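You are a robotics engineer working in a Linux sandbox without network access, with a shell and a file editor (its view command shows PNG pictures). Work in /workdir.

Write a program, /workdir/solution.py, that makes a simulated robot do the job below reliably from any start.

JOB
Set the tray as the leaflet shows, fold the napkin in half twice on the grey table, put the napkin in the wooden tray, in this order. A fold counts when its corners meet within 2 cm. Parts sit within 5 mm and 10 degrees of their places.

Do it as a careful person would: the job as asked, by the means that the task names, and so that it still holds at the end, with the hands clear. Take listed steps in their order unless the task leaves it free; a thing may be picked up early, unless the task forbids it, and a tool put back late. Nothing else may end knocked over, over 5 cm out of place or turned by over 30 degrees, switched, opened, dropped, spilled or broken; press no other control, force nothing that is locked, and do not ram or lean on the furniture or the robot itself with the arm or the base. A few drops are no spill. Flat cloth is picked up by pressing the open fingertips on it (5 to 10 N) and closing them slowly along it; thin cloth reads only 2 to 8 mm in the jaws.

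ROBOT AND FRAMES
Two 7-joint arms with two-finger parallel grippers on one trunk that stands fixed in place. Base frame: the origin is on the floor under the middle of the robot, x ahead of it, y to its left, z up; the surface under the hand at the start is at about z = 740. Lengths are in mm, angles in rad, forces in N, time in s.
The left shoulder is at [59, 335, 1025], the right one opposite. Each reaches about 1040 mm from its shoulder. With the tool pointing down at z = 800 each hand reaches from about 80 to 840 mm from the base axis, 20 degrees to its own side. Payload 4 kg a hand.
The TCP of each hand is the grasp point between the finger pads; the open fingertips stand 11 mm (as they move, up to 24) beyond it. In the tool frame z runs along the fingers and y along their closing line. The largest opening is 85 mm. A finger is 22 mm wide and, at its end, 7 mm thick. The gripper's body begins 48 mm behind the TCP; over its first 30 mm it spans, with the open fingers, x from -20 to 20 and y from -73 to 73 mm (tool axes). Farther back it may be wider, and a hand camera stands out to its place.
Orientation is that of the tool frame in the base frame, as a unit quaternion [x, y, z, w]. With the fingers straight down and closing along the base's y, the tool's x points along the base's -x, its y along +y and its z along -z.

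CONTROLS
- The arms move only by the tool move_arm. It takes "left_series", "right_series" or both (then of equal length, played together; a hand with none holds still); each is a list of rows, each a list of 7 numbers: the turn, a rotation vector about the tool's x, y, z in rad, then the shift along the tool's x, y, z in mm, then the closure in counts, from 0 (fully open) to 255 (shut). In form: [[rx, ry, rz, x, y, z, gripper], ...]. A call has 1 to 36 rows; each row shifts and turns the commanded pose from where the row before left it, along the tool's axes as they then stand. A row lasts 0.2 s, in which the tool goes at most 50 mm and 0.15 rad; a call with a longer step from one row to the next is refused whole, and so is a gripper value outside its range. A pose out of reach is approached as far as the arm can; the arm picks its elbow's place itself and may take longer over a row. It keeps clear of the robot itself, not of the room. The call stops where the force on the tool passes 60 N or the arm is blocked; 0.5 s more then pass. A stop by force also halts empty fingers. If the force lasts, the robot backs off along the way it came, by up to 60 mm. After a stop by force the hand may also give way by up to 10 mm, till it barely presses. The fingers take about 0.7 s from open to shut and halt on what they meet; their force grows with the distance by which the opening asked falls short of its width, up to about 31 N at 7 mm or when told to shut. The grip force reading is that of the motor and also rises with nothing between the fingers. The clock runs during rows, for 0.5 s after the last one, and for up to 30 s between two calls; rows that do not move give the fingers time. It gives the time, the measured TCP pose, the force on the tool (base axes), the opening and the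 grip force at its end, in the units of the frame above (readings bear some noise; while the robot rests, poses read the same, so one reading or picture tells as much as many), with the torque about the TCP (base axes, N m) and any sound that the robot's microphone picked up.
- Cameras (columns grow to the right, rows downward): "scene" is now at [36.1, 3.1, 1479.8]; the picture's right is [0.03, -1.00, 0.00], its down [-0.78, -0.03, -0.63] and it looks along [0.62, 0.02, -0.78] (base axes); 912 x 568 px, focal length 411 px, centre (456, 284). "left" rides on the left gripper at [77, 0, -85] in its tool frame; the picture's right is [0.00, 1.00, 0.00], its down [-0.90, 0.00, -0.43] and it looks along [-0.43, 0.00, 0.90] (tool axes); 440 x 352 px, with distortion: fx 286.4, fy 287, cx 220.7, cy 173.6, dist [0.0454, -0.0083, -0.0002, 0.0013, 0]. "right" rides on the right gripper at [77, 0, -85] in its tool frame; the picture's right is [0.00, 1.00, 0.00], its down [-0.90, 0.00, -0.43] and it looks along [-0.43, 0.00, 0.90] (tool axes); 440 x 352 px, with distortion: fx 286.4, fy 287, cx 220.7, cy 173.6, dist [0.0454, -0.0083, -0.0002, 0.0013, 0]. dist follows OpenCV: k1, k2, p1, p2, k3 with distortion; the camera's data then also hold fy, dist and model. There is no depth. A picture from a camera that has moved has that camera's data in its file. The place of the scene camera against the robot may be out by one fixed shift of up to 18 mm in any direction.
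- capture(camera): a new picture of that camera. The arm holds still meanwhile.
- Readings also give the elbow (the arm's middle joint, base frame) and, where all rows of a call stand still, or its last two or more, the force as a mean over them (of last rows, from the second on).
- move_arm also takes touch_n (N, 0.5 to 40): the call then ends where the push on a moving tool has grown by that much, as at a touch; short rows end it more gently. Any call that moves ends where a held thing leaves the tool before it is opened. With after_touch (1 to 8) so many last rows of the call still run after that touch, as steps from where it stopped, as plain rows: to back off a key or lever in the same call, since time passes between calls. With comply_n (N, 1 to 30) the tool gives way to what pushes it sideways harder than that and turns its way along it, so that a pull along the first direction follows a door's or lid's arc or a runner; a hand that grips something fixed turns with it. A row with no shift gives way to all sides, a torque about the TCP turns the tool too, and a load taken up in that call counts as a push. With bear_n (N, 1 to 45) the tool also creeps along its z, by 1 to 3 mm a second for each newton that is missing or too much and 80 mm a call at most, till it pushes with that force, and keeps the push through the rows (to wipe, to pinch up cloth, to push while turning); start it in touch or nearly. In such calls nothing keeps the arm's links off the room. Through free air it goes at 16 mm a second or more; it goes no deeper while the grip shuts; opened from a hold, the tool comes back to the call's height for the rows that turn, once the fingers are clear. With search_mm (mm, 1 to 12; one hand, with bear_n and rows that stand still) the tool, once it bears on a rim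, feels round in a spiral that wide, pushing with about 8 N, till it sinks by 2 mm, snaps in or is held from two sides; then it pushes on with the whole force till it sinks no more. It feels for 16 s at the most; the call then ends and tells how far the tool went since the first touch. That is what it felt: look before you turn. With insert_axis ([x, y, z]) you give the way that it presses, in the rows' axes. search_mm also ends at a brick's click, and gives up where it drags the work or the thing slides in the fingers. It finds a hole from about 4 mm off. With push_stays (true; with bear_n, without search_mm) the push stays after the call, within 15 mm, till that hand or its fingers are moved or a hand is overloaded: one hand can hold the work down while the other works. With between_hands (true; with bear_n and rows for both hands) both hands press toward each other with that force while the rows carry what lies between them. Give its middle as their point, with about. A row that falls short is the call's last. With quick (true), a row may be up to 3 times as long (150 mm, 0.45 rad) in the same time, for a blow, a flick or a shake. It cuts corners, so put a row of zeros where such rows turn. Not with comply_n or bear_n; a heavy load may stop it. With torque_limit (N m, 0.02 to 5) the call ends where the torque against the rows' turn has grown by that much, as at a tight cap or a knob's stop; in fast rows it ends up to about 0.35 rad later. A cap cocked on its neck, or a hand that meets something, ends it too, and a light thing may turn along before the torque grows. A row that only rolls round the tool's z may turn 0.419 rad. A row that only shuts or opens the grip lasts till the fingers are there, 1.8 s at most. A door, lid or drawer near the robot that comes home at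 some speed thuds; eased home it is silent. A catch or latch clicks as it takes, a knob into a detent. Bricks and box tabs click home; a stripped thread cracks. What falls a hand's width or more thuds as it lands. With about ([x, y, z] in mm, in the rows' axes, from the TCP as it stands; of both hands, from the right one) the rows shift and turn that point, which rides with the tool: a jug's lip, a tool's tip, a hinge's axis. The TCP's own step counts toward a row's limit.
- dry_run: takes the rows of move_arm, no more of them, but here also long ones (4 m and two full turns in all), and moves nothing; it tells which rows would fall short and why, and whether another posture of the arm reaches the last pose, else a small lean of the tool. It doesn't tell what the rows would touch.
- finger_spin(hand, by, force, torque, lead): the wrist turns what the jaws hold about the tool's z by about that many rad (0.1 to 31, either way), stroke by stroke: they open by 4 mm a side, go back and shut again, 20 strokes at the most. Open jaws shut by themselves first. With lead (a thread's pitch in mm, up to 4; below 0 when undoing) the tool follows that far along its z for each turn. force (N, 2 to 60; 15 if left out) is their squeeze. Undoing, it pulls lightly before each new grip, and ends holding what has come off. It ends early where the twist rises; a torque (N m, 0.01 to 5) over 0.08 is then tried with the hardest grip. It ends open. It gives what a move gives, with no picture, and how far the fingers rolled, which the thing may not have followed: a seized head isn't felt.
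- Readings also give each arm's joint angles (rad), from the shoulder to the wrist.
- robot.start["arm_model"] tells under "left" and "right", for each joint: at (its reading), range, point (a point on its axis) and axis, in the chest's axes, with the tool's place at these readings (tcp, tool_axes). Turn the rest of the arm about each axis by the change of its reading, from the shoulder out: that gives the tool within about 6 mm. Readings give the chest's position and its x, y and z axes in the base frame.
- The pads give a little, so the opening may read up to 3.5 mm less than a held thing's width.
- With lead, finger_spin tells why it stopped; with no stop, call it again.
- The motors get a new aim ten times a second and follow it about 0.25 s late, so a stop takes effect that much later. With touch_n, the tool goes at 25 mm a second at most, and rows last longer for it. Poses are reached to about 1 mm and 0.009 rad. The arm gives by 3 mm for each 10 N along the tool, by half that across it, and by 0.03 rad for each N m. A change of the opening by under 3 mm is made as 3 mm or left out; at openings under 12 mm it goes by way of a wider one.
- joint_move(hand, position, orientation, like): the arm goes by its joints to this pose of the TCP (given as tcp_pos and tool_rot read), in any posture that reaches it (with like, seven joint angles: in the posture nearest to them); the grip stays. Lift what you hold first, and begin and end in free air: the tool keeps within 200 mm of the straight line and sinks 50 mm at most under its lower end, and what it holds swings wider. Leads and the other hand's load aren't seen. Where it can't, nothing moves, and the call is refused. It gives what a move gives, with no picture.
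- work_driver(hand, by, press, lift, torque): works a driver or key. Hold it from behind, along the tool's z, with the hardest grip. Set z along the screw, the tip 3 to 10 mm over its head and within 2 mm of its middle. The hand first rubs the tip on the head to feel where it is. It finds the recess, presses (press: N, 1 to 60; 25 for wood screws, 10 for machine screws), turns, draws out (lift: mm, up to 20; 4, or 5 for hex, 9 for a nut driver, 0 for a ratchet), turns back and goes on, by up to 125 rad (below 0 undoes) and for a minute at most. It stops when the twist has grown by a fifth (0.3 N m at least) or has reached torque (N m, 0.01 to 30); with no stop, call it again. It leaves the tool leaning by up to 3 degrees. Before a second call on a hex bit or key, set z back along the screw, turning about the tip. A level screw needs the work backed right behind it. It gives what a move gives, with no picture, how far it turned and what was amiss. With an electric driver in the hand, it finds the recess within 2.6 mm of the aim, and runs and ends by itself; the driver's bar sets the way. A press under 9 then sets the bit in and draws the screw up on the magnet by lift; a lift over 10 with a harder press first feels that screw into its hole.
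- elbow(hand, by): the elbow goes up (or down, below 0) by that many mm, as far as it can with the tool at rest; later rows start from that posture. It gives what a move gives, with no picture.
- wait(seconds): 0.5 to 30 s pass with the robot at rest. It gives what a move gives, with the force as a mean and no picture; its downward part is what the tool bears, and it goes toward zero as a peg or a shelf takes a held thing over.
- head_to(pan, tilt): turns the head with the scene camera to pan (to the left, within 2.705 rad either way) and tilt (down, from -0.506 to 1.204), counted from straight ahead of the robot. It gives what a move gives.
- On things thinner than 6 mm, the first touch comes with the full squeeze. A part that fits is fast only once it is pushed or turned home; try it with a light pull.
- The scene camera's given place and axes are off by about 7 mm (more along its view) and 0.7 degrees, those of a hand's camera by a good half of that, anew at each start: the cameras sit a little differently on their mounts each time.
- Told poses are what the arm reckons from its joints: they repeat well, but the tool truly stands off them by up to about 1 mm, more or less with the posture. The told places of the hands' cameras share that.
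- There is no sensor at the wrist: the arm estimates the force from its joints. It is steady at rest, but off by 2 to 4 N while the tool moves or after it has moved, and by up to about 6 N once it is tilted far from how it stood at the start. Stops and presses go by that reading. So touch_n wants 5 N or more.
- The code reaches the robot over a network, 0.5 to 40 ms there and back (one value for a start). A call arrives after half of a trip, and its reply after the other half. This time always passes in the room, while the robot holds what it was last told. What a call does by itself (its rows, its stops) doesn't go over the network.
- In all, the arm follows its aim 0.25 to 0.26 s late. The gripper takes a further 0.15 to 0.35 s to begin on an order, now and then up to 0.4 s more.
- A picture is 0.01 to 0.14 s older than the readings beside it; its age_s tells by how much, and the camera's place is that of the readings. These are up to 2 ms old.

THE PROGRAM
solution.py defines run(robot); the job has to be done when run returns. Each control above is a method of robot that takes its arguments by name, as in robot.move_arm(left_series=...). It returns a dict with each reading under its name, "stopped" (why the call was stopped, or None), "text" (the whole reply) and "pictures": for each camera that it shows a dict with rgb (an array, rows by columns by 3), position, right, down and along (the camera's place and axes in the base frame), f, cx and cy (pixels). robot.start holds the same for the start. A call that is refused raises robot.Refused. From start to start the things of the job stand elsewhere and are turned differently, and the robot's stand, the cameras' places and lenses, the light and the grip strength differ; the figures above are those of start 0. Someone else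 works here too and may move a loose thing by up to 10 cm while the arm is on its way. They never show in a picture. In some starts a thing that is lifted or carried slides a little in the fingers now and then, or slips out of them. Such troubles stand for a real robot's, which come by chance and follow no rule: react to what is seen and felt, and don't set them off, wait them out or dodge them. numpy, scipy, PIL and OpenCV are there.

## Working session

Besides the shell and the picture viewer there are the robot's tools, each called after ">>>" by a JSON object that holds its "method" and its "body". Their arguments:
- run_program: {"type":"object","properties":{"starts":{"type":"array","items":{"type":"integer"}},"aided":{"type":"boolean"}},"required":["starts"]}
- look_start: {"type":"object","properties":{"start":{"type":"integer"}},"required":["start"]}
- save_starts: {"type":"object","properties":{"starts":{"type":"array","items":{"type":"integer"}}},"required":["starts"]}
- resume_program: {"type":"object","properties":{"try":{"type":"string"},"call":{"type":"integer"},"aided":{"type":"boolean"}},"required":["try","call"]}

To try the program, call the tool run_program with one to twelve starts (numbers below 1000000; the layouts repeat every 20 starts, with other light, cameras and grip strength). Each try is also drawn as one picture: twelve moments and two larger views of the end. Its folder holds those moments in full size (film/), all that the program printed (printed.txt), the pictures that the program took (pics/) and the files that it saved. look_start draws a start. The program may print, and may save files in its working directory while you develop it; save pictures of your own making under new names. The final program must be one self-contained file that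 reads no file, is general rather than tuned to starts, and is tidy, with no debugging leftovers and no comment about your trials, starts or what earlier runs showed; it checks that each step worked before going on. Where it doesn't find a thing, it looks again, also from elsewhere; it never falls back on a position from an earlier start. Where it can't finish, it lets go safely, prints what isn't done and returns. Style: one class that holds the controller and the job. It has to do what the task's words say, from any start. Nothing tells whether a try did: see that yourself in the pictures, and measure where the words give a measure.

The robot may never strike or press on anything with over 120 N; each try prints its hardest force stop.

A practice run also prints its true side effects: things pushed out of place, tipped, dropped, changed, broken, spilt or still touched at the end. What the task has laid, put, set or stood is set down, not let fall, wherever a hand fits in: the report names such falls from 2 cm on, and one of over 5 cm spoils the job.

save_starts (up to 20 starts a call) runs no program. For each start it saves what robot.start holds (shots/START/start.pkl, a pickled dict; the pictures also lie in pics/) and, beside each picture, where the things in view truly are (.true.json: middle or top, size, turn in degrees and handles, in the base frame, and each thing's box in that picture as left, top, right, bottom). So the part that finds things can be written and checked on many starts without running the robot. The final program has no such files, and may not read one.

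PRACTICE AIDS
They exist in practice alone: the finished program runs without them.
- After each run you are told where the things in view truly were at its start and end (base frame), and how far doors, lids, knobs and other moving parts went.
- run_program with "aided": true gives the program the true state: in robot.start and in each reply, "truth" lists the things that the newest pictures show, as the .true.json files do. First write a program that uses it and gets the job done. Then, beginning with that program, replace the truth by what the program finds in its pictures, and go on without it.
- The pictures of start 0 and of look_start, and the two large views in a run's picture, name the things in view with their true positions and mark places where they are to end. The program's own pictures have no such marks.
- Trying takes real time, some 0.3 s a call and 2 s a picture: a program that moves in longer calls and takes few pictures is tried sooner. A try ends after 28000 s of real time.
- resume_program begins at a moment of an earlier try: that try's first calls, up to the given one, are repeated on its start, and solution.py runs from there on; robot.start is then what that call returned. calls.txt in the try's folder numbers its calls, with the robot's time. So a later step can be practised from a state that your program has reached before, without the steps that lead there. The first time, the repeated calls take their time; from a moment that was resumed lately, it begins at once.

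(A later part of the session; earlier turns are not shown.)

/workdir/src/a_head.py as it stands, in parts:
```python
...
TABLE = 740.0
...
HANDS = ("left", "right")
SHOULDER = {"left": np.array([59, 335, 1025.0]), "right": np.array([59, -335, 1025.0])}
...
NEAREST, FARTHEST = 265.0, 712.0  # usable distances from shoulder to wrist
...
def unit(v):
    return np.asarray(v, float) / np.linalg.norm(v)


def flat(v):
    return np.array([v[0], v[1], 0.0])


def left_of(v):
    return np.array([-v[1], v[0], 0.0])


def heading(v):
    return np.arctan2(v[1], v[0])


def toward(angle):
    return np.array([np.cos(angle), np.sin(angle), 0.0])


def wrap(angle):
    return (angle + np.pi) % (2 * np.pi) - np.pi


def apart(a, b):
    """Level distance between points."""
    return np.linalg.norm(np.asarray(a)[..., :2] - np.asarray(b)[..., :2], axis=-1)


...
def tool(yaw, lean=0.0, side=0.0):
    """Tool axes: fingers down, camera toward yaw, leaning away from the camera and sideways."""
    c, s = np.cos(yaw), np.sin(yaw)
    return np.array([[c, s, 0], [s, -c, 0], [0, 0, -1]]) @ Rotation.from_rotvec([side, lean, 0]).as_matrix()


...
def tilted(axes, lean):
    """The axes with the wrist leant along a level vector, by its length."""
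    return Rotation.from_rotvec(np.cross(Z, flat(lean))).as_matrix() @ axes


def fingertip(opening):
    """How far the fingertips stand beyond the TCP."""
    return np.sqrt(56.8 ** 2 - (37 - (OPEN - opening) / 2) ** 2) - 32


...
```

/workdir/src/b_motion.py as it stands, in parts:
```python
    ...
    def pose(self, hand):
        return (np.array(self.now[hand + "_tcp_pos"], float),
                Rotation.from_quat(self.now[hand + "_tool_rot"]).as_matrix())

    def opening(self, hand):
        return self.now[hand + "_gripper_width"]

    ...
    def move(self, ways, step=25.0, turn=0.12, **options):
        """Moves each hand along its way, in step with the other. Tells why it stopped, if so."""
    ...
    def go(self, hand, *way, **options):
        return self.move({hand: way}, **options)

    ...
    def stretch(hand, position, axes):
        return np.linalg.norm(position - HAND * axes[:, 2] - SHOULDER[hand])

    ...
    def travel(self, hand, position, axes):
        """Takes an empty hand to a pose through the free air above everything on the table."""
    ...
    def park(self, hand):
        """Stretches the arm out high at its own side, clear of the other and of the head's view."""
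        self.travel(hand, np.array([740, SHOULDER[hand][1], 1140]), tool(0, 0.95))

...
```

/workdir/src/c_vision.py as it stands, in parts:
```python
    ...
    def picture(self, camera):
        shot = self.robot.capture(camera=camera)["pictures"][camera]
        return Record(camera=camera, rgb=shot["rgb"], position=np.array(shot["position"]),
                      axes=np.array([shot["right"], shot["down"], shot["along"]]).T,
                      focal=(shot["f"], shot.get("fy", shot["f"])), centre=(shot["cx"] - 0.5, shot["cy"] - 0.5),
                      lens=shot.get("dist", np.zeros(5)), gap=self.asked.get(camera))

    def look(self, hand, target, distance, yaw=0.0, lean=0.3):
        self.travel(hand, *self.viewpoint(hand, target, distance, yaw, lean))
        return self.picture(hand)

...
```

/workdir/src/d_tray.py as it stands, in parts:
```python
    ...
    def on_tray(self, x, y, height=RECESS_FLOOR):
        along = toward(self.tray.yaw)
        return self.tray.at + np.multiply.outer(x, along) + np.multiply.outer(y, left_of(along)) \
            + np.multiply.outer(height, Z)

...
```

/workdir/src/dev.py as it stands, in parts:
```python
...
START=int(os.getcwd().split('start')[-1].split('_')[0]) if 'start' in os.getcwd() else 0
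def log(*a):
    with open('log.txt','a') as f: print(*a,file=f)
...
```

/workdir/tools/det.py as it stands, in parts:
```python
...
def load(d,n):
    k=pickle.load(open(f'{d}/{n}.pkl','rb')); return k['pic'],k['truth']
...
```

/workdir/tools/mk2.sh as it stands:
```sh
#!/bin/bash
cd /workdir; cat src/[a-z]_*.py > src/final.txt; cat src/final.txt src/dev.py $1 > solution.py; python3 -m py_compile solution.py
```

```bash
cd /workdir; cat src/c_vision.py; sed -n '1,135p' src/d_tray.py
```

```text
    # ------------------------------------------------------------------ seeing

    def picture(self, camera):
        shot = self.robot.capture(camera=camera)["pictures"][camera]
        return Record(camera=camera, rgb=shot["rgb"], position=np.array(shot["position"]),
                      axes=np.array([shot["right"], shot["down"], shot["along"]]).T,
                      focal=(shot["f"], shot.get("fy", shot["f"])), centre=(shot["cx"] - 0.5, shot["cy"] - 0.5),
                      lens=shot.get("dist", np.zeros(5)), gap=self.asked.get(camera))

    def look(self, hand, target, distance, yaw=0.0, lean=0.3):
        self.travel(hand, *self.viewpoint(hand, target, distance, yaw, lean))
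        return self.picture(hand)

    def camera_pose(self, pic):
        mount = self.mount[pic.camera]
        return pic.position + pic.axes @ mount[:3], pic.axes @ Rotation.from_rotvec(mount[3:]).as_matrix()

    def project(self, pic, points):
        """Column and row of the points, and whether they are in view and not behind the fingers."""
        eye, axes = self.camera_pose(pic)
        local = (points - eye) @ axes
        x, y = np.moveaxis(local[..., :2] / np.maximum(local[..., 2:], 1), -1, 0)
        k1, k2, p1, p2, k3 = pic.lens
        r2 = np.minimum(x * x + y * y, 2)
        radial = 1 + r2 * (k1 + r2 * (k2 + r2 * k3))
        col = pic.focal[0] * (x * radial + 2 * p1 * x * y + p2 * (r2 + 2 * x * x)) + pic.centre[0]
        row = pic.focal[1] * (y * radial + 2 * p2 * x * y + p1 * (r2 + 2 * y * y)) + pic.centre[1]
        rows, cols = pic.rgb.shape[:2]
        seen = (col > 2) & (col < cols - 3) & (row > 2) & (row < rows - 3)
        if pic.gap == OPEN:
            seen &= (row < pic.centre[1] + 35) | (abs(col - pic.centre[0]) < 86)
        elif pic.gap is not None:
            seen &= row < pic.centre[1] + 12
        return col, row, seen

    def overhead(self, pic, low, high):
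        """The picture as seen from above between two corners on the table, with edges and hues.

        An edge is a complex number with twice the gradient's angle, and a size of about 1
        wherever the picture has a clear line, be it bright or in shadow.
        """
        eye, axes = self.camera_pose(pic)
        scale = max(pic.focal[0] * axes[2, 2] / (TABLE + 20 - eye[2]), 0.6)
        x, y = np.meshgrid(*[np.arange(low[i], high[i], 1 / scale) for i in (0, 1)], indexing="ij")
        col, row, seen = self.project(pic, np.stack([x, y, np.full_like(x, TABLE)], -1))
        rgb = cv2.remap(pic.rgb, col.astype(np.float32), row.astype(np.float32), cv2.INTER_LINEAR)
        logs = np.log(cv2.GaussianBlur(rgb / np.float32(self.grey.get(pic.camera, 1)), (0, 0), 0.8) + 12)
        slope = np.gradient(logs, axis=0) + 1j * np.gradient(logs, axis=1)
        power = (abs(slope) ** 2).sum(2) + 1e-9
        usual = cv2.GaussianBlur(power, (0, 0), 3) + power / 2 + 0.03 ** 2
        warm, yellow = logs[..., 0] - logs[..., 1], logs[..., 1] - logs[..., 2]
        hues = {"blue": warm + yellow < -0.35,
                "red": (warm > 0.4) & (yellow < 0.75 * warm),
                "yellow": (yellow > 0.45) & (warm < 0.4),
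                "wood": (warm > 0.15) & (warm < 0.6) & (yellow > 0.2),
                "grey": (abs(warm) < 0.25) & (abs(yellow) < 0.4)}
        return Record(rgb=rgb, seen=seen, light=logs.mean(2), warm=warm, yellow=yellow, hues=hues,
                      edge=seen * (slope ** 2).sum(2) / np.sqrt(power * usual),
                      low=np.array(low[:2]), scale=scale, foot=complex(*eye[:2]), height=eye[2] - TABLE)

    def learn_grey(self, pics, low, high):
        """Takes the colour that prevails on this part of the table as the camera's grey."""
        views = [self.overhead(pic, low, high) for pic in pics]
        pixels = np.vstack([view.rgb[view.seen] for view in views]) + 1.0
        self.grey[pics[0].camera] = np.median(pixels / pixels.mean(1, keepdims=True), axis=0)

    @staticmethod
    def sample(view, layer, at, smooth=False):
        """Values of a layer at table points given as x + iy; zero outside the view."""
        i, j = (at.real - view.low[0]) * view.scale, (at.imag - view.low[1]) * view.scale
        if smooth:
            return map_coordinates(layer, [i, j], order=1)
        i, j = np.rint(i).astype(int), np.rint(j).astype(int)
        rows, cols = layer.shape
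        return layer[i.clip(0, rows - 1), j.clip(0, cols - 1)] * ((i >= 0) & (i < rows) & (j >= 0) & (j < cols))

    @staticmethod
    def cast(view, points, poses, base):
        """Where the points of a thing at these poses (x, y, yaw) appear in the view, and their normals."""
        turn = np.exp(1j * poses[:, 2:])
        at = poses[:, :1] + 1j * poses[:, 1:2] + turn * (points[:, 0] + 1j * points[:, 1])
        growth = view.height / (view.height - base - points[:, 2])
        return view.foot + (at - view.foot) * growth, turn * np.exp(1j * points[:, 3])

    @staticmethod
    def silhouette(view, body, poses, base):
        """Outline points and normals of a round body, as the hull of its circles in the view."""
        radius, height = np.array(body, float).T
        growth = view.height / (view.height - base - height)
        radius = radius * growth
        offset = poses[:, :1] + 1j * poses[:, 1:2] - view.foot + 1e-6
        around = np.exp(1j * np.arange(20) * np.pi / 10)
        outer = (abs(offset)[..., None] * growth * around.real[:, None] + radius).argmax(2)
        normals = [offset / abs(offset) * around]
        points = [view.foot + offset * growth[outer] + normals[0] * radius[outer]]
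        if height[-2] - height[-1] > 20:
            share = np.linspace(0.15, 0.85, 5)
            slant = np.arccos(np.clip((radius[-1] - radius[-2]) / abs(offset) / (growth[-2] - growth[-1]), -1, 1))
            for side in (-1, 1):
                normals.append(offset / abs(offset) * np.exp(1j * side * slant) * np.ones(5))
                points.append(view.foot + offset * np.interp(share, (0, 1), growth[-2:])
                              + normals[-1] * np.interp(share, (0, 1), radius[-2:]))
        return np.hstack(points), np.hstack(normals)

    def match(self, views, kind, poses, base, smooth=False):
        """How well a thing of this kind explains the views at each pose: up to about 0.8."""
        shape = SHAPES[kind]
        edges, hue, weight = np.zeros((3, len(poses)))
        for view in views:
            spots = self.cast(view, shape.spots, poses, base)[0]
            some = self.sample(view, view.seen, spots.mean(1))
            at, normal = self.cast(view, shape.rims, poses[some], base)
            if hasattr(shape, "body"):
                at, normal = map(np.hstack, zip((at, normal), self.silhouette(view, shape.body, poses[some], base)))
            share = self.sample(view, view.seen, at).mean(1)
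            edges[some] += (self.sample(view, view.edge, at, smooth) / normal ** 2).real.mean(1)
            hue[some] += share * self.sample(view, view.hues[shape.hue], spots[some]).mean(1)
            weight[some] += share
        return edges / (weight + 0.2) * np.minimum(2 * hue / (weight + 1e-6), 1)

    def best_match(self, views, kind, poses, base=0.0, step=1.0):
        """The thing at the best of these poses, refined, with its score."""
        if not len(poses):
            return Record(kind=kind, score=0.0)
        scores = [self.match(views, kind, poses[i:i + 20000], base) for i in range(0, len(poses), 20000)]
        pose = poses[np.concatenate(scores).argmax()]
        size = np.linalg.norm(SHAPES[kind].rims[:, :2], axis=1).max(initial=0)
        for fine in (step, step / 3, step / 8):
            shifts = np.arange(-3, 4) * fine
            near = pose + grid(shifts, shifts, shifts / size if size > 30 else [0])
            scores = self.match(views, kind, near, base, smooth=True)
            pose = near[scores.argmax()]
        return Record(kind=kind, at=np.r_[pose[:2], TABLE + base], yaw=pose[2], score=scores.max())

    def search(self, views, kind, places, base=0.0):
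        """The best match for a part among these places (x, y)."""
        shape, poses = SHAPES[kind], np.c_[places, np.zeros(len(places))]
        if shape.hue != "grey":
            middle = np.array([[0, 0, shape.spots[0, 2], 0]])
            spread = np.ones((3, 3) if kind == "spoon" else (25, 25))
            poses = poses[sum(self.sample(view, cv2.dilate(np.uint8(view.hues[shape.hue] & view.seen), spread),
                                          self.cast(view, middle, poses, base)[0][:, 0]) for view in views) > 0]
        if kind == "spoon":
            poses = (poses[:, None] + grid([0], [0], np.arange(0, 2 * np.pi, 0.07))).reshape(-1, 3)
        return self.best_match(views, kind, poses, base)

    @staticmethod
    def front_edge(views):
        """The x at which the dark floor gives way to the table."""
        xs = np.arange(150, 520, 0.5)
        rises = []
        for view in views:
            at = xs[:, None] + 1j * np.arange(-350, 350, 10)
            rise = np.gradient(BreakfastJob.sample(view, view.light, at, smooth=True), axis=0)
            whole = cv2.erode(np.uint8(view.seen), np.ones((7, 7)), borderValue=0)
            rises.append(rise * BreakfastJob.sample(view, whole, at))
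        return xs[np.hstack(rises).sum(1).argmax()]

    # ------------------------------------------------------------------ finding the tray

    def on_tray(self, x, y, height=RECESS_FLOOR):
        along = toward(self.tray.yaw)
        return self.tray.at + np.multiply.outer(x, along) + np.multiply.outer(y, left_of(along)) \
            + np.multiply.outer(height, Z)

    def off_tray(self, places):
        """How far these places lie outside the tray's outline; negative inside."""
        local = (places[..., :2] - self.tray.at[:2]) @ [1, 1j] * np.exp(-1j * self.tray.yaw)
        return np.maximum(abs(local.real) - 190, abs(local.imag) - 115)

    def recess_edges(self, pic, reach):
        """For each recess point that shows: the nearest rim in the picture, its normal and a weight."""
        x, y, height, normal = RECESSES.T[..., None]
        steps = np.arange(-reach, reach + 0.1, 0.25)
        col, row, seen = self.project(pic, self.on_tray(x + steps * np.cos(normal), y + steps * np.sin(normal), height))
        logs = cv2.GaussianBlur(np.log(pic.rgb / np.float32(self.grey[pic.camera]) + 7), (0, 0), 0.7)
        red, green, blue = (map_coordinates(logs[..., i], [row, col], order=1) for i in range(3))
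        rise = 4 * np.gradient(red + green, axis=1) / 2
        index, each = rise.argmax(1), np.arange(len(rise))
        wood = ((red - green > 0.12) & (red - green < 0.75) & (green - blue > 0.1)).all(1)
        good = seen.all(1) & wood & (index > 0) & (index < len(steps) - 1) & (rise[each, index] > 0.04)
        ends = [np.hstack(self.project(pic, self.on_tray(x - s * np.sin(normal), y + s * np.cos(normal), height))[:2])
                for s in (-1, 1)]
        across = (ends[1] - ends[0]) @ [[0, 1], [-1, 0]]
        across *= (np.minimum(rise[each, index] / 0.12, 1) / np.linalg.norm(across, axis=1))[:, None]
        return good, np.c_[col[each, index], row[each, index]][good], across[good]

    def fit_tray(self, pics, calibrate=False):
        """Fits the tray's pose, and on demand the camera's mount, to the rims of the recesses."""
        camera = pics[0].camera
        first = np.r_[self.tray.at[:2], self.tray.yaw]
        leeway = np.array([10, 10, 0.03, 4, 4, 4, 0.005, 0.005, 0.005])

        def misfit(values, edges):
            self.tray.at, self.tray.yaw = np.r_[values[:2], TABLE], values[2]
            if calibrate:
                self.mount[camera] = values[3:].copy()
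            points = self.on_tray(*RECESSES.T[:3])
            gaps = [((np.transpose(self.project(pic, points[good])[:2]) - pixels) * across).sum(1)
                    for pic, (good, pixels, across) in zip(pics, edges)]
            drift = np.r_[values[:3] - first, values[3:]] / leeway[:len(values)]
            return np.concatenate(gaps + [np.repeat(drift / 2, 12 if calibrate else 1)])

        values = np.r_[first, self.mount[camera]] if calibrate else first
        for reach in (8, 6, 4, 3, 2) if calibrate else (4, 3, 2):
            edges = [self.recess_edges(pic, reach) for pic in pics]
            values = least_squares(misfit, values, args=(edges,), loss="soft_l1", f_scale=0.5,
                                   x_scale=leeway[:len(values)]).x
            gaps = misfit(values, edges)
        return (abs(gaps) < 1).sum()

    def spot_tray(self):
        """Finds the table's edge and the tray roughly with the head's camera."""
        for pan in (0.0, -0.3, 0.3):
            self.now = self.robot.head_to(pan=pan, tilt=0.95)
            pic = self.picture("scene")
            self.front = self.front_edge([self.overhead(pic, (140, -400), (540, 400))])
            self.learn_grey([pic], (self.front + 20, -350), (self.front + 130, 400))
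            view = self.overhead(pic, (self.front, -650), (self.front + 650, 450))
            poses = grid(self.front + np.arange(130, 480, 6), np.arange(-400, 200, 6), np.arange(0, 2 * np.pi, 0.05))
            wood = cv2.blur(np.float32(view.hues["wood"]), (100, 100))
            poses = poses[self.sample(view, wood, poses[:, :2] @ [1, 1j]) > 0.7]
            self.tray = self.best_match([view], "tray", poses, step=2)
            if self.tray.score > 0.15:
                return
        raise RuntimeError("the tray was not found")

    def close_in_on_tray(self, spread):
        """Finds the tray, and which way round it lies, in the right hand's picture of all of it."""
        pic = self.look("right", self.tray.at, 400, lean=0.44)
        view = self.overhead(pic, self.tray.at - 250 - spread, self.tray.at + 250 + spread)
        shifts, turns = np.arange(-spread, spread, 3), np.arange(-spread, spread, 6) / 400
        poses = np.r_[self.tray.at[:2], self.tray.yaw] + grid(shifts, shifts, np.r_[turns, turns + np.pi])
        tray = self.best_match([view], "tray", poses)
        if tray.score < 0.15:
            raise RuntimeError("the tray was not found from close by")
        self.tray = tray

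    def calibrate_on_tray(self):
        """Measures the tray, and how the right camera sits on its hand, from several sides."""
        self.close_in_on_tray(45)
        pics = [self.look("right", self.on_tray(x, y, INSERT_TOP), distance, yaw, lean)
                for x, y, distance, yaw, lean in ((100, -50, 210, 0, 0.2), (150, 0, 230, 1.4, 0.2),
                                                  (100, 0, 230, 2.8, 0), (50, 0, 230, -1.4, 0.2),
                                                  (100, 50, 210, 0, 0.2))]
        if self.fit_tray(pics, calibrate=True) < 200:
            raise RuntimeError("the tray's recesses could not be measured")

    # ------------------------------------------------------------------ finding the parts

    def survey(self):
        """Views of the table's front part, each place from more than one side."""
        stations = ((250, -380), (80, -380), (80, -230), (80, -80), (80, 70), (80, 220), (250, 130), (250, -20))
        pics = [self.look("right", np.array([self.front + x, y, TABLE]), 330) for x, y in stations]
        self.learn_grey(pics, (self.front + 30, -350), (self.front + 150, 200))
        return [self.overhead(pic, (self.front - 70, -560), (self.front + 480, 450)) for pic in pics]

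    @staticmethod
    def discs(things):
        """Rows of x, y, radius and top for these things as obstacles."""
        return np.array([[*(thing.at + x * toward(thing.yaw))[:2], radius, thing.at[2] + SHAPES[thing.kind].height]
                         for thing in things for x, radius in SHAPES[thing.kind].discs]).reshape(-1, 4)

    def vacant(self, places, others):
        """Those of the places (x, y) that none of the other things stands on."""
        discs = self.discs(others)
        return places[(apart(places[:, None], discs) > discs[:, 2] + 5).all(1)]

    def table_places(self):
        places = grid(self.front + np.arange(-4, 400, 2), np.arange(-480, 380, 2))
        return places[self.off_tray(places) > 5]

    def find_parts(self):
        """Finds every loose part and the egg holder; tells salt from pepper by the lighter body."""
        views = []
        for _ in range(2):
            views += self.survey()
            self.parts = []
            for kind, count in PART_COUNTS.items():
                for _ in range(count):
                    part = self.search(views, kind, self.vacant(self.table_places(), self.parts))
                    if part.score > GOOD_MATCH[kind]:
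                        self.parts.append(part)
            if len(self.parts) == sum(PART_COUNTS.values()):
                break
        else:
            raise RuntimeError("not all parts of the tray were found")
        self.front = self.front_edge(views)
        turns = np.arange(0, 2 * np.pi, 0.04)
        poses = [np.c_[egg.at[0] + 37 * np.cos(turns), egg.at[1] + 37 * np.sin(turns), turns]
                 for egg in self.of_kind("egg")]
        holder = self.best_match(views, "holder", np.vstack(poses))
        if holder.score > 0.2:
```

```bash
cd /workdir; cat > /tmp/l.py <<'E'
import json,glob,numpy as np
exec(open('/workdir/src/a_head.py').read().split('class Break')[0])
for s in range(20):
    T=json.load(open(glob.glob(f'/workdir/shots/{s}/pics/*scene.true.json')[0]))
    T=T if isinstance(T,list) else T.get('things',T)
    g=lambda n:[t for t in T if t['name']==n][0]
    n=g('napkin'); C=np.array(n['own_corners']); tb=g('grey table')['top']; front=tb[0]-345; wall=tb[1]+455
    d=C-C.mean(0); i=int(np.argmin(d[:,0]+d[:,1])); o=np.argsort(wrap(np.arctan2(d[:,1],d[:,0])-heading(d[i])+0.1)%(2*np.pi)); K=C[o]
    r=(K[0]+K[1])/2; l=(K[2]+K[3])/2; u=unit(flat(l-r)); need=None
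    for a in np.arange(0,1.3,0.02):
        R=tilted(tool(0),-u*a); p=r+u*15-24*R[:,2]
        if np.linalg.norm(p-309*R[:,2]-SHOULDER['right'])<712: need=round(a,2); break
    h=g('pulp holder'); t=g('breakfast tray'); ta=np.radians(t['yaw']); tl=max((np.array(t['centre'])+a*190*toward(ta)+b*115*left_of(toward(ta)))[1] for a in(-1,1) for b in(-1,1))
    print(s,'front',front,'wall',wall,'c',C.mean(0)[:2].round(),'yaw',round(np.degrees(heading(u))-90),'lean',need,'l-wall',round(wall-l[1]),'holder',round(h['centre'][0]-front),round(wall-h['centre'][1]),h['yaw'],'tray',round(t['centre'][0]-front),round(wall-tl),round(t['yaw']),o)
E
python3 /tmp/l.py
```

```text
0 front 402.0 wall 489.0 c [705. 270.] yaw 10 lean None l-wall 70 holder 97 514 90.0 tray 315 534 100 [1 2 3 0]
1 front 302.0 wall 489.0 c [589. 261.] yaw 4 lean 0.0 l-wall 77 holder 72 513 82.0 tray 315 438 -84 [1 2 3 0]
2 front 402.0 wall 489.0 c [709. 262.] yaw -10 lean 0.3 l-wall 78 holder 74 527 68.0 tray 321 539 87 [1 2 3 0]
3 front 302.0 wall 489.0 c [596. 276.] yaw 8 lean 0.14 l-wall 64 holder 66 520 92.0 tray 301 426 -91 [1 2 3 0]
4 front 252.0 wall 489.0 c [565. 259.] yaw 3 lean 0.0 l-wall 79 holder 116 480 89.0 tray 320 453 -84 [1 2 3 0]
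5 front 352.0 wall 589.0 c [630. 382.] yaw 7 lean 0.74 l-wall 58 holder 84 527 69.0 tray 292 483 87 [1 2 3 0]
6 front 252.0 wall 539.0 c [508. 350.] yaw 1 lean 0.0 l-wall 38 holder 58 468 85.0 tray 328 436 93 [1 2 3 0]
7 front 402.0 wall 489.0 c [712. 260.] yaw -9 lean 0.32 l-wall 80 holder 80 487 93.0 tray 336 432 -88 [1 2 3 0]
8 front 302.0 wall 539.0 c [557. 343.] yaw 6 lean 0.18 l-wall 46 holder 83 527 110.0 tray 333 426 -87 [1 2 3 0]
9 front 402.0 wall 489.0 c [694. 268.] yaw -20 lean 0.18 l-wall 78 holder 139 508 94.0 tray 330 448 -92 [1 2 3 0]
10 front 252.0 wall 489.0 c [527. 283.] yaw 6 lean 0.0 l-wall 56 holder 88 484 117.0 tray 313 545 -87 [1 2 3 0]
11 front 302.0 wall 489.0 c [572. 245.] yaw 1 lean 0.0 l-wall 92 holder 96 489 81.0 tray 310 426 -97 [1 2 3 0]
12 front 302.0 wall 489.0 c [587. 286.] yaw 9 lean 0.14 l-wall 54 holder 134 535 96.0 tray 314 445 -91 [1 2 3 0]
13 front 352.0 wall 489.0 c [600. 250.] yaw -2 lean 0.0 l-wall 88 holder 54 486 85.0 tray 307 432 -92 [1 2 3 0]
14 front 402.0 wall 489.0 c [682. 259.] yaw -1 lean 0.34 l-wall 78 holder 115 494 84.0 tray 308 442 -94 [1 2 3 0]
15 front 302.0 wall 539.0 c [546. 306.] yaw 9 lean 0.04 l-wall 84 holder 86 517 88.0 tray 296 435 -87 [1 2 3 0]
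16 front 402.0 wall 589.0 c [678. 338.] yaw -7 lean 0.42 l-wall 102 holder 53 510 84.0 tray 296 451 -91 [1 2 3 0]
17 front 402.0 wall 489.0 c [686. 242.] yaw -4 lean 0.26 l-wall 96 holder 56 465 94.0 tray 320 440 -88 [1 2 3 0]
18 front 352.0 wall 539.0 c [632. 305.] yaw -6 lean 0.18 l-wall 84 holder 74 518 108.0 tray 327 433 -85 [1 2 3 0]
19 front 402.0 wall 489.0 c [702. 266.] yaw -10 lean 0.3 l-wall 74 holder 148 514 93.0 tray 321 428 -90 [1 2 3 0]
```

```bash
cd /workdir; cat > exp/nb.py <<'E'
SIDE=303.0
def aim(s,hand,point,axes,opening=0.0,sway=None):
    sway=unit(flat(SHOULDER[hand]-point) if sway is None else flat(sway))
    for extra in sorted(np.arange(-1.2,1.2,0.02),key=abs):
        R=tilted(axes,extra*sway); p=point-fingertip(opening)*R[:,2]
        if NEAREST<s.stretch(hand,p,R)<FARTHEST: return p,R
    log('  no reach',hand,point.round()); return point-fingertip(opening)*axes[:,2],axes
def follow(s,ways,**kw):
    for pts in zip(*ways.values()):
        for _ in range(4):
            st=s.move({h:[p] for h,p in zip(ways,pts)},**kw)
            if not st or 'left the tool' not in st: break
        if st: raise RuntimeError(st)
def gather(s,hands,w,f):
    s.move({h:[(None,None,None,5)] for h in hands},bear_n=f)
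    steps=[(None,None,x) for x in np.linspace(w,13,int((w-13)//4)+1)[1:]]+[(None,None,0),(None,None,None,2)]
    s.move({h:steps for h in hands},bear_n=f)
def snap(s,cam,tag):
    pic=s.picture(cam); cv2.imwrite(tag+'.png',pic.rgb[:,:,::-1]); return pic
def nap(s):
    for i in range(2):
        n=[t for t in s.robot.truth if t['name']=='napkin']
        if n: return np.array(n[0]['own_corners'],float)[[1,2,3,0]]
        s.picture('scene')
def rel(C): return ' '.join('%d,%d'%tuple(x[:2]) for x in (C-C[0])[1:])+' M%d'%max(np.linalg.norm(a-c) for a in C for c in C)
def setup(s,clear=True):
    T=lambda n:[t for t in s.robot.start['truth'] if t['name']==n]
    s.front=T('grey table')[0]['top'][0]-345; t=T('breakfast tray')[0]; h=T('pulp holder')[0]
    s.tray=Record(at=np.r_[t['centre'][:2],TABLE],yaw=np.radians(t['yaw'])); s.holder=Record(kind='holder',at=np.r_[h['centre'][:2],TABLE],yaw=np.radians(h['yaw']))
    s.lane=max(h['centre'][1]+70,s.on_tray(np.array([-190,-190,190,190]),np.array([-115,115,-115,115]))[:,1].max()-10)+30
    if not clear: return
    s.park('left'); jobs=[(np.array(T('mustard lid')[0]['centre']),752,s.on_tray(135,0,33),12)]
    jobs+=[(np.array(e['centre']),755,s.on_tray(58,5,25),43) for e in T('boiled egg') if e['centre'][2]<770 and e['centre'][1]>s.lane-40]
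    for c,z,q,w in jobs:
        if c[1]<s.lane-40: continue
        R=tool(heading(c-SHOULDER['right']),0.3); p=np.r_[c[:2],z]-fingertip(w)*R[:,2]
        s.travel('right',p+Z*150,R); s.go('right',(p+Z*60,R,w+25),(p,),(None,None,w-8,4),(p+Z*100,),step=35)
        R=tool(0,0.3); p=q-fingertip(w)*R[:,2]; s.go('right',(p+Z*80,R),(p,),(None,None,w+25,4),(p+Z*100,),step=35)
    s.travel('right',np.array([450,-250,950.]),tool(0,0.2)); s.picture('scene')
def slide(s,m,d,w=50,h='left'):
    p,R=aim(s,h,m+Z*9,tool(0),w,X); q,R2=aim(s,h,m+d+Z*9,tool(0),w,X)
    s.travel(h,p+Z*150,R); s.go(h,(p,None,w),(None,None,None,1),step=35); s.go(h,(None,None,None,5),bear_n=5); g=s.pose(h)[0]+d
    s.go(h,(g,),step=9,bear_n=5); s.go(h,(g+Z*100,))
def fold1(s,w=45,f=8,bias=-4,over=28):
    K=nap(s); r=flat(K[0]+K[1])/2
    if apart(r,SHOULDER['right'])>765:
        slide(s,flat(K[0]+K[3])/2+X*35+TABLE*Z,-X*90); K=nap(s)
    r=flat(K[0]+K[1])/2+TABLE*Z; l=flat(K[2]+K[3])/2+TABLE*Z; u=unit(l-r); v=-left_of(u)
    P={'right':r+u*15+v*bias,'left':l-u*15+v*bias}; span=apart(*P.values())+4
    axes=lambda u,a=0:{'right':tilted(tool(heading(u)),-left_of(u)*a),'left':tilted(tool(heading(-u)),-u*0.2-left_of(u)*a)}
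    G={h:aim(s,h,P[h]+Z*(7+11*0.4),axes(u)[h],w,u) for h in HANDS}
    s.travel('left',G['left'][0]+Z*150,G['left'][1]); s.travel('right',G['right'][0]+Z*150,G['right'][1])
    s.move({h:[(G[h][0]+Z*40,None,w),(G[h][0],),(None,None,None,1)] for h in HANDS},step=35); gather(s,HANDS,w,f)
    ws='w%.0f/%.0f'%(s.opening('left'),s.opening('right')); H=152-w/2
    def path(a,u,pts,**kw):
        v=-left_of(u); P={'right':a,'left':a+u*span}
        follow(s,{h:[aim(s,h,P[h]+v*x+Z*z,axes(u,l)[h],0,u if h=='right' else X) for x,z,l in pts] for h in HANDS},**kw)
    path(P['right']-u*2,u,[(0,30,0),(0,H+25,0)],step=15)
    a=np.array([s.front,s.lane+13,TABLE]); r=H-over
    path(a,Y,[(-12,H+25,0.1),(-12,r+8,0.1)]+[(-10+(r+10)*np.sin(t),8+r*np.cos(t),0.1+0.1*t) for t in np.linspace(0.3,1.57,5)],step=16)
    s.move({h:[(None,None,30)] for h in HANDS}); path(a,Y,[(r+20,50,0.25),(r+20,90,0.1)],step=20)
    K=nap(s); log('RES f1',ws,'A',(K[1]-K[0]).astype(int),'B',(K[2]-K[3]).astype(int),'ov',[round(overhang(k,s.front)) for k in K],'y',round(K[0,1]-s.lane))
def overhang(c,front):
    x=front-c[0]; z=max(TABLE+1-c[2],0); return x if x<0 else np.hypot(x,z)*(1+0.08*min(z/30,1))
def edge_pose(E,R,w):
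    y=R[:,1]*np.sign(-R[2,1]); return E-fingertip(w)*R[:,2]-y*w/2,R
def clamp(s,y,tag,th=0.9,yaw=0.2,w=64,depth=28,out=16):
    h='right'; d=toward(np.pi/2-yaw); R=tilted(tool(heading(left_of(d))),-d*th)
    E=np.array([s.front-out,y+depth,TABLE]); at=lambda x,z,w1=w:edge_pose(E+d*x+Z*z,R,w1)
    s.travel(h,at(-50,140)[0],R); s.go(h,(*at(-55,-5),w),at(-55,-38),step=25); s.go(h,at(-6,-38),at(0,-2),step=12)
    s.go(h,*[x for w1 in (48,32,16) for x in (at(0,-2,w1),(None,None,w1))],(None,None,0)); snap(s,h,tag); s.picture('scene')
    p,R=s.pose(h); return p+fingertip(0)*R[:,2],R
def fold2(s,w=44,lean=0.9,mode='drop',turn=175,depth=28):
    K=nap(s); A=flat(K[0]+K[1])/2; A[0]=s.front-np.mean([overhang(k,s.front) for k in K[:2]]); B=flat(K[2]+K[3])/2; B[0]=s.front-np.mean([overhang(k,s.front) for k in K[2:]])
    u=unit(B-A); v=-left_of(u); h='left'; Pl=A+u*(w/2-2)+v*(152-17)+TABLE*Z; Rl=tilted(tool(heading(v)),v*0.15); p,R=aim(s,h,Pl+Z*9,Rl,w,v); s.travel(h,p+Z*150+v*30,R)
    Pr,Rr=clamp(s,A[1],'k',depth=depth); K=nap(s); inh=((K[:2]-Pr)@Rr); ws='in %s'%inh.round().astype(int).tolist()
    s.go(h,(p+Z*30,None,w),(p,),(None,None,None,1),step=30); gather(s,[h],w,8); snap(s,h,'l'); s.picture('scene'); ws+=' w%.0f/%.0f'%(s.opening('left'),s.opening('right'))
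    lam=-inh[:,2].mean(); offx=inh[:,0].mean(); A=flat(Pr)-Y*lam-X*offx+TABLE*Z; span=(Pl-Pr)@v+3; more=w-2-lam; d=toward(np.pi/2-0.2); H=SIDE-lam
    def way(pts,o,**kw):
        follow(s,{'right':[aim(s,'right',o+X*offx+Y*y+Z*z,tilted(tool(heading(left_of(d))),-d*(a[0] if a else 0.9))) for y,z,k,*a in pts],
                  'left':[aim(s,'left',o+X*(offx+span)+Y*(y+more*np.cos(k))+Z*(z-more*np.sin(k)),tilted(tool(0),X*0.15),0,X) for y,z,k,*a in pts]},**kw)
    way([(lam+10,35,0.3)],A,step=12); o=np.array([s.front+25,s.lane+15,TABLE])
    way([(50,110,1.2),(50,200,1.2),(-30,H+22,1.57)],o,step=20); snap(s,'scene','s0'); K=nap(s); ws+=' hang %s'%(K[2:]-o).astype(int).tolist()
    way([(-25,H,1.57),(20,H-35,1.57),(105,H-105,1.7),(turn,H-turn+12,1.7),(turn-50,H-turn+2,1.3)],o,step=15); snap(s,'scene','s1'); snap(s,'right','s2'); s.picture('scene')
    K=nap(s); t=flat(K[2]+K[3])/2+TABLE*Z; ws+=' B %s %s'%((t-o)[:2].astype(int),(K[2]-K[3]).astype(int))
    way([(lam+35,70,0.7),(lam+6,32,0.3,lean),(lam,15,0.2,lean)],t,step=12); snap(s,'right','s3'); s.picture('scene'); ws+=' down '+rel(nap(s))
    p,R=s.pose('right'); E=p+fingertip(0)*R[:,2]
    s.go('right',edge_pose(E,R,14),(None,None,14)); s.go('right',edge_pose(E-Y*(lam+10)+Z*4,R,14),edge_pose(E-Y*55+Z*70,R,14),step=9); ws+=' rel '+rel(nap(s))
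    s.travel('right',np.array([450,-200,950.]),tool(0,0.2)); p,R=s.pose('left')
    if mode=='drop': s.go('left',(p+Z*6,),(None,None,50))
    elif mode=='press':
        s.go('left',(None,None,None,4),bear_n=3); p=s.pose('left')[0]; s.go('left',*[(p-Y*x/2,None,x,2) for x in np.linspace(8,w,5)],bear_n=3)
    s.go('left',(s.pose('left')[0]+Z*70,)); s.look('left',t+[70,70,0],300,lean=0.44); snap(s,'left','f2'); K=nap(s); log('RES f2',ws,'->',rel(K),'z',(K[:,2]-TABLE).astype(int))
S=[0,1,3,4,7,8,11,12,13,14,17,19]
E
cat > exp/n1.py <<'E'
def main(s):
    k=S.index(START%20); V=dict(bias=(-4,-4,0,-7)[k%4]); W=dict(lean=(0.9,0.55)[k%2],mode=('drop','press')[k//2%2],turn=(175,160,190)[k//4]); log('PAR',*V.values(),*W.values())
    setup(s); fold1(s,**V); fold2(s,**W)
E
cat > tools/mk3.sh <<'E'
#!/bin/bash
cd /workdir; tools/mk2.sh "exp/nb.py $1"
E
chmod +x tools/mk3.sh; tools/mk3.sh exp/n1.py
```

```text
(no output)
```

>>> {"method": "run_program", "body": {"starts": [0,1,3,4,7,8,11,12], "aided": true}}

```text
start 0: the program ran to its end; ended at 98 s after 36 calls; force stops 0; side effects: none; picture: runs/034_start0/film.png
truly, at the start (base frame, mm): breakfast tray middle [717.0, -252.0, 751.0], turned 100.0 degrees; egg cup middle [463.0, -140.0, 758.0], turned 90.0 degrees; boiled egg middle [499.0, 12.0, 772.0], turned 90.0 degrees; egg cup middle [531.0, -153.0, 758.0], turned 90.0 degrees; boiled egg middle [499.0, -62.0, 772.0], turned 90.0 degrees; egg spoon middle [493.0, -227.0, 748.0], turned -84.0 degrees; egg spoon middle [472.0, -289.0, 748.0], turned 102.0 degrees; salt pot middle [469.0, -373.0, 768.0], turned -24.0 degrees; pepper pot middle [415.0, -359.0, 768.0], turned 13.0 degrees; mustard pot middle [536.0, -370.0, 757.0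], turned -4.0 degrees; mustard lid middle [480.0, 159.0, 754.0], turned 70.0 degrees; napkin middle [710.0, 268.0, 740.0], its own corners [[528.0, 395.0, 741.0], [582.0, 97.0, 741.0], [882.0, 146.0, 741.0], [827.0, 444.0, 741.0]], 100% lying open; grey table top [747.0, 34.0, 740.0], turned 90.0 degrees; wooden tray top [731.0, -330.0, 748.0], turned 100.0 degrees; pulp holder middle [499.0, -25.0, 749.0], turned 90.0 degrees
truly, at the end (base frame, mm): breakfast tray middle [717.0, -252.0, 751.0], turned 100.0 degrees; boiled egg middle [499.0, 12.0, 772.0], turned 90.0 degrees; boiled egg middle [499.0, -62.0, 772.0], turned 90.0 degrees; mustard lid middle [695.0, -120.0, 772.0], turned 18.0 degrees; napkin middle [445.0, 218.0, 739.0], its own corners [[385.0, 382.0, 734.0], [373.0, 82.0, 732.0], [380.0, 59.0, 729.0], [378.0, 359.0, 709.0]], 52% lying open; pulp holder middle [499.0, -25.0, 749.0], turned 90.0 degrees

start 1: the program ran to its end; ended at 97 s after 35 calls; force stops 0; side effects: none; picture: runs/034_start1/film.png
truly, at the start (base frame, mm): breakfast tray middle [617.0, -150.0, 751.0], turned -84.0 degrees; egg cup middle [313.0, -157.0, 758.0], turned -179.0 degrees; boiled egg middle [379.0, 13.0, 772.0], turned 82.0 degrees; egg cup middle [415.0, -150.0, 758.0], turned -52.0 degrees; boiled egg middle [375.0, 215.0, 768.0], turned -179.0 degrees; egg spoon middle [311.0, -405.0, 748.0], turned 0.0 degrees; egg spoon middle [369.0, -254.0, 748.0], turned 91.0 degrees; salt pot middle [442.0, -372.0, 768.0], turned -102.0 degrees; pepper pot middle [362.0, -354.0, 768.0], turned 79.0 degrees; mustard pot middle [426.0, -319.0, 757.0], turned 95.0 degrees; mustard lid middle [357.0, 143.0, 754.0], turned -23.0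 degrees; napkin middle [594.0, 258.0, 740.0], its own corners [[428.0, 405.0, 741.0], [447.0, 103.0, 741.0], [750.0, 117.0, 741.0], [731.0, 419.0, 741.0]], 100% lying open; grey table top [647.0, 34.0, 740.0], turned 90.0 degrees; wooden tray top [608.0, -70.0, 748.0], turned -84.0 degrees; pulp holder middle [374.0, -24.0, 749.0], turned 82.0 degrees; breakfast leaflet middle [876.0, -166.0, 873.0], turned -90.0 degrees
truly, at the end (base frame, mm): breakfast tray middle [617.0, -150.0, 751.0], turned -84.0 degrees; boiled egg middle [379.0, 13.0, 772.0], turned 82.0 degrees; egg cup middle [415.0, -150.0, 758.0], turned -52.0 degrees; boiled egg middle [628.0, -208.0, 780.0], turned 120.0 degrees; napkin middle [352.0, 213.0, 740.0], its own corners [[284.0, 369.0, 735.0], [301.0, 68.0, 742.0], [285.0, 53.0, 734.0], [278.0, 354.0, 711.0]], 53% lying open; grey table top [647.0, 34.0, 740.0], turned 90.0 degrees; wooden tray top [608.0, -70.0, 748.0], turned -84.0 degrees; pulp holder middle [374.0, -24.0, 749.0], turned 82.0 degrees

start 3: the program ran to its end; ended at 89 s after 35 calls; force stops 0; side effects: none; picture: runs/034_start3/film.png
truly, at the start (base frame, mm): breakfast tray middle [603.0, -129.0, 751.0], turned -91.0 degrees; egg cup middle [537.0, -404.0, 758.0], turned 169.0 degrees; boiled egg middle [355.0, 156.0, 768.0], turned 179.0 degrees; egg cup middle [406.0, -152.0, 758.0], turned 102.0 degrees; boiled egg middle [369.0, -68.0, 772.0], turned 92.0 degrees; egg spoon middle [354.0, -217.0, 748.0], turned 82.0 degrees; egg spoon middle [395.0, -264.0, 748.0], turned -88.0 degrees; salt pot middle [369.0, -375.0, 768.0], turned -112.0 degrees; pepper pot middle [370.0, -316.0, 768.0], turned -131.0 degrees;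 mustard pot middle [435.0, -346.0, 757.0], turned -53.0 degrees; mustard lid middle [302.0, 87.0, 754.0], turned -159.0 degrees; napkin middle [601.0, 273.0, 740.0], its own corners [[424.0, 407.0, 741.0], [466.0, 108.0, 741.0], [768.0, 144.0, 741.0], [726.0, 444.0, 741.0]], 100% lying open; grey table top [647.0, 34.0, 740.0], turned 90.0 degrees; wooden tray top [604.0, -49.0, 748.0], turned -91.0 degrees; pulp holder middle [368.0, -31.0, 749.0], turned 92.0 degrees; breakfast leaflet middle [853.0, -160.0, 873.0], turned -87.0 degrees
truly, at the end (base frame, mm): breakfast tray middle [603.0, -129.0, 751.0], turned -91.0 degrees; egg cup middle [406.0, -152.0, 758.0], turned 102.0 degrees; boiled egg middle [369.0, -68.0, 772.0], turned 92.0 degrees; napkin middle [364.0, 227.0, 744.0], its own corners [[303.0, 392.0, 741.0], [294.0, 92.0, 742.0], [295.0, 74.0, 741.0], [289.0, 363.0, 741.0]], 49% lying open; grey table top [647.0, 34.0, 740.0], turned 90.0 degrees; wooden tray top [604.0, -49.0, 748.0], turned -91.0 degrees; pulp holder middle [368.0, -31.0, 749.0], turned 92.0 degrees

start 4: the program ran to its end; ended at 81 s after 31 calls; force stops 0; side effects: none; picture: runs/034_start4/film.png
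truly, at the start (base frame, mm): breakfast tray middle [572.0, -165.0, 751.0], turned -84.0 degrees; egg cup middle [310.0, -127.0, 758.0], turned 23.0 degrees; boiled egg middle [369.0, 46.0, 772.0], turned 89.0 degrees; egg cup middle [399.0, -145.0, 758.0], turned 91.0 degrees; boiled egg middle [289.0, 62.0, 768.0], turned -154.0 degrees; egg spoon middle [369.0, -223.0, 748.0], turned -90.0 degrees; egg spoon middle [355.0, -280.0, 748.0], turned -89.0 degrees; salt pot middle [351.0, -337.0, 768.0], turned 45.0 degrees; pepper pot middle [273.0, -414.0, 768.0], turned 68.0 degrees; mustard pot middle [371.0, -397.0, 757.0], turned 17.0 degrees; mustard lid middle [305.0, 192.0, 754.0], turned 4.0 degrees; napkin middle [570.0, 256.0, 740.0], its own corners [[405.0, 405.0, 741.0], [421.0, 103.0, 741.0], [725.0, 113.0, 741.0], [709.0, 415.0, 741.0]], 100% lying open; grey table top [597.0, 34.0, 740.0], turned 90.0 degrees; wooden tray top [564.0, -86.0, 748.0], turned -84.0 degrees; pulp holder middle [368.0, 9.0, 749.0], turned 89.0 degrees; breakfast leaflet middle [828.0, -180.0, 873.0], turned -91.0 degrees
truly, at the end (base frame, mm): breakfast tray middle [572.0, -165.0, 751.0], turned -84.0 degrees; boiled egg middle [369.0, 46.0, 772.0], turned 89.0 degrees; egg cup middle [399.0, -145.0, 758.0], turned 91.0 degrees; boiled egg middle [289.0, 62.0, 768.0], turned -154.0 degrees; mustard lid middle [589.0, -299.0, 772.0], turned -62.0 degrees; napkin middle [298.0, 252.0, 740.0], its own corners [[233.0, 407.0, 741.0], [242.0, 106.0, 742.0], [233.0, 100.0, 712.0], [244.0, 400.0, 713.0]], 49% lying open; grey table top [597.0, 34.0, 740.0], turned 90.0 degrees; wooden tray top [564.0, -86.0, 748.0], turned -84.0 degrees; pulp holder middle [368.0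, 9.0, 749.0], turned 89.0 degrees

start 7: the program ran to its end; ended at 95 s after 37 calls; force stops 0; side effects: none; picture: runs/034_start7/film.png
truly, at the start (base frame, mm): breakfast tray middle [738.0, -137.0, 751.0], turned -88.0 degrees; egg cup middle [564.0, -81.0, 758.0], turned 61.0 degrees; boiled egg middle [480.0, 39.0, 772.0], turned 93.0 degrees; egg cup middle [471.0, -121.0, 758.0], turned 69.0 degrees; boiled egg middle [484.0, -35.0, 772.0], turned 93.0 degrees; egg spoon middle [493.0, -193.0, 748.0], turned -94.0 degrees; egg spoon middle [516.0, -247.0, 748.0], turned -89.0 degrees; salt pot middle [565.0, -369.0, 768.0], turned -133.0 degrees; pepper pot middle [497.0, -316.0, 768.0], turned 82.0 degrees; mustard pot middle [500.0, -376.0, 757.0], turned -2.0 degrees; mustard lid middle [459.0, 127.0, 754.0], turned -15.0 degrees; napkin middle [716.0, 256.0, 740.0], its own corners [[586.0, 436.0, 741.0], [538.0, 137.0, 741.0], [838.0, 84.0, 741.0], [885.0, 382.0, 741.0]], 100% lying open; grey table top [747.0, 34.0, 740.0], turned 90.0 degrees; wooden tray top [736.0, -57.0, 748.0], turned -88.0 degrees; pulp holder middle [482.0, 2.0, 749.0], turned 93.0 degrees
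truly, at the end (base frame, mm): breakfast tray middle [738.0, -137.0, 751.0], turned -88.0 degrees; egg cup middle [564.0, -81.0, 758.0], turned 61.0 degrees; boiled egg middle [480.0, 39.0, 772.0], turned 93.0 degrees; egg cup middle [471.0, -121.0, 758.0], turned 69.0 degrees; boiled egg middle [484.0, -35.0, 772.0], turned 93.0 degrees; egg spoon middle [493.0, -193.0, 748.0], turned -94.0 degrees; mustard lid middle [742.0, -273.0, 772.0], turned -65.0 degrees; napkin middle [450.0, 246.0, 740.0], its own corners [[384.0, 407.0, 735.0], [381.0, 106.0, 741.0], [386.0, 85.0, 738.0], [389.0, 385.0, 710.0]], 54% lying open; grey table top [747.0, 34.0, 740.0], turned 90.0 degrees; wooden tray top [736.0, -57.0, 748.0], turned -88.0 degrees; pulp holder middle [482.0, 2.0, 749.0], turned 93.0 degrees

start 8: the program ran to its end; ended at 84 s after 31 calls; force stops 0; side effects: none; picture: runs/034_start8/film.png
truly, at the start (base frame, mm): breakfast tray middle [635.0, -83.0, 751.0], turned -87.0 degrees; egg cup middle [359.0, -103.0, 758.0], turned 90.0 degrees; boiled egg middle [372.0, 47.0, 772.0], turned 110.0 degrees; egg cup middle [437.0, -108.0, 758.0], turned 85.0 degrees; boiled egg middle [397.0, -23.0, 772.0], turned 110.0 degrees; egg spoon middle [410.0, -165.0, 748.0], turned -93.0 degrees; egg spoon middle [346.0, -247.0, 748.0], turned 22.0 degrees; salt pot middle [433.0, -264.0, 768.0], turned 97.0 degrees; pepper pot middle [520.0, -342.0, 768.0], turned -120.0 degrees; mustard pot middle [360.0, -338.0, 757.0], turned -166.0 degrees; mustard lid middle [342.0, 256.0, 754.0], turned -36.0 degrees; napkin middle [562.0, 340.0, 740.0], its own corners [[389.0, 479.0, 741.0], [422.0, 179.0, 741.0], [725.0, 207.0, 741.0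], [691.0, 507.0, 741.0]], 100% lying open; grey table top [647.0, 84.0, 740.0], turned 90.0 degrees; wooden tray top [630.0, -3.0, 748.0], turned -87.0 degrees; pulp holder middle [385.0, 12.0, 749.0], turned 110.0 degrees; breakfast leaflet middle [876.0, -116.0, 873.0], turned -90.0 degrees
truly, at the end (base frame, mm): breakfast tray middle [635.0, -83.0, 751.0], turned -87.0 degrees; boiled egg middle [372.0, 47.0, 772.0], turned 110.0 degrees; egg cup middle [437.0, -108.0, 758.0], turned 85.0 degrees; boiled egg middle [397.0, -23.0, 772.0], turned 110.0 degrees; napkin middle [344.0, 281.0, 739.0], its own corners [[289.0, 446.0, 740.0], [273.0, 144.0, 732.0], [292.0, 127.0, 711.0], [293.0, 427.0, 712.0]], 50% lying open; grey table top [647.0, 84.0, 740.0], turned 90.0 degrees; wooden tray top [630.0, -3.0, 748.0], turned -87.0 degrees; pulp holder middle [385.0, 12.0, 749.0], turned 110.0 degrees

start 11: the program ran to its end; ended at 103 s after 30 calls; force stops 1, the hardest at 66 N; side effects: none; picture: runs/034_start11/film.png
truly, at the start (base frame, mm): breakfast tray middle [612.0, -140.0, 751.0], turned -97.0 degrees; egg cup middle [347.0, -126.0, 758.0], turned 89.0 degrees; boiled egg middle [404.0, 36.0, 772.0], turned 81.0 degrees; egg cup middle [426.0, -120.0, 758.0], turned 74.0 degrees; boiled egg middle [392.0, -37.0, 772.0], turned 81.0 degrees; egg spoon middle [368.0, -216.0, 748.0], turned -96.0 degrees; egg spoon middle [399.0, -262.0, 748.0], turned -92.0 degrees; salt pot middle [415.0, -378.0, 768.0], turned -39.0 degrees; pepper pot middle [329.0, -402.0, 768.0], turned 175.0 degrees; mustard pot middle [341.0, -324.0, 757.0], turned -32.0 degrees; mustard lid middle [350.0, 147.0, 754.0], turned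 -135.0 degrees; napkin middle [577.0, 242.0, 740.0], its own corners [[417.0, 396.0, 741.0], [424.0, 94.0, 741.0], [727.0, 94.0, 741.0], [721.0, 397.0, 741.0]], 100% lying open; grey table top [647.0, 34.0, 740.0], turned 90.0 degrees; wooden tray top [621.0, -60.0, 748.0], turned -97.0 degrees; pulp holder middle [398.0, 0.0, 749.0], turned 81.0 degrees; breakfast leaflet middle [870.0, -178.0, 873.0], turned -90.0 degrees
truly, at the end (base frame, mm): breakfast tray middle [612.0, -140.0, 751.0], turned -97.0 degrees; boiled egg middle [404.0, 36.0, 772.0], turned 81.0 degrees; boiled egg middle [392.0, -37.0, 772.0], turned 81.0 degrees; napkin middle [340.0, 247.0, 739.0], its own corners [[277.0, 400.0, 712.0], [273.0, 98.0, 729.0], [279.0, 98.0, 728.0], [281.0, 398.0, 719.0]], 47% lying open; grey table top [647.0, 34.0, 740.0], turned 90.0 degrees; wooden tray top [621.0, -60.0, 748.0], turned -97.0 degrees; pulp holder middle [398.0, 0.0, 749.0], turned 81.0 degrees

start 12: the program ran to its end; ended at 105 s after 36 calls; force stops 0; side effects: none; picture: runs/034_start12/film.png
truly, at the start (base frame, mm): breakfast tray middle [616.0, -148.0, 751.0], turned -91.0 degrees; egg cup middle [341.0, -107.0, 758.0], turned 84.0 degrees; boiled egg middle [366.0, 189.0, 768.0], turned 38.0 degrees; egg cup middle [444.0, -159.0, 758.0], turned 91.0 degrees; boiled egg middle [440.0, -83.0, 772.0], turned 96.0 degrees; egg spoon middle [404.0, -214.0, 748.0], turned -88.0 degrees; egg spoon middle [410.0, -295.0, 748.0], turned -116.0 degrees; salt pot middle [348.0, -380.0, 768.0], turned -77.0 degrees; pepper pot middle [404.0, -379.0, 768.0], turned -15.0 degrees; mustard pot middle [536.0, -391.0, 757.0], turned 106.0 degrees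; mustard lid middle [374.0, 94.0, 754.0], turned 9.0 degrees; napkin middle [592.0, 283.0, 740.0], its own corners [[413.0, 415.0, 741.0], [460.0, 116.0, 741.0], [761.0, 157.0, 741.0], [714.0, 456.0, 741.0]], 100% lying open; grey table top [647.0, 34.0, 740.0], turned 90.0 degrees; wooden tray top [618.0, -68.0, 748.0], turned -91.0 degrees; pulp holder middle [436.0, -46.0, 749.0], turned 96.0 degrees; breakfast leaflet middle [883.0, -157.0, 873.0], turned -90.0 degrees
truly, at the end (base frame, mm): breakfast tray middle [616.0, -148.0, 751.0], turned -91.0 degrees; napkin middle [362.0, 199.0, 742.0], its own corners [[285.0, 354.0, 739.0], [312.0, 53.0, 742.0], [310.0, 34.0, 741.0], [276.0, 333.0, 715.0]], 54% lying open; grey table top [647.0, 34.0, 740.0], turned 90.0 degrees; wooden tray top [618.0, -68.0, 748.0], turned -91.0 degrees
```

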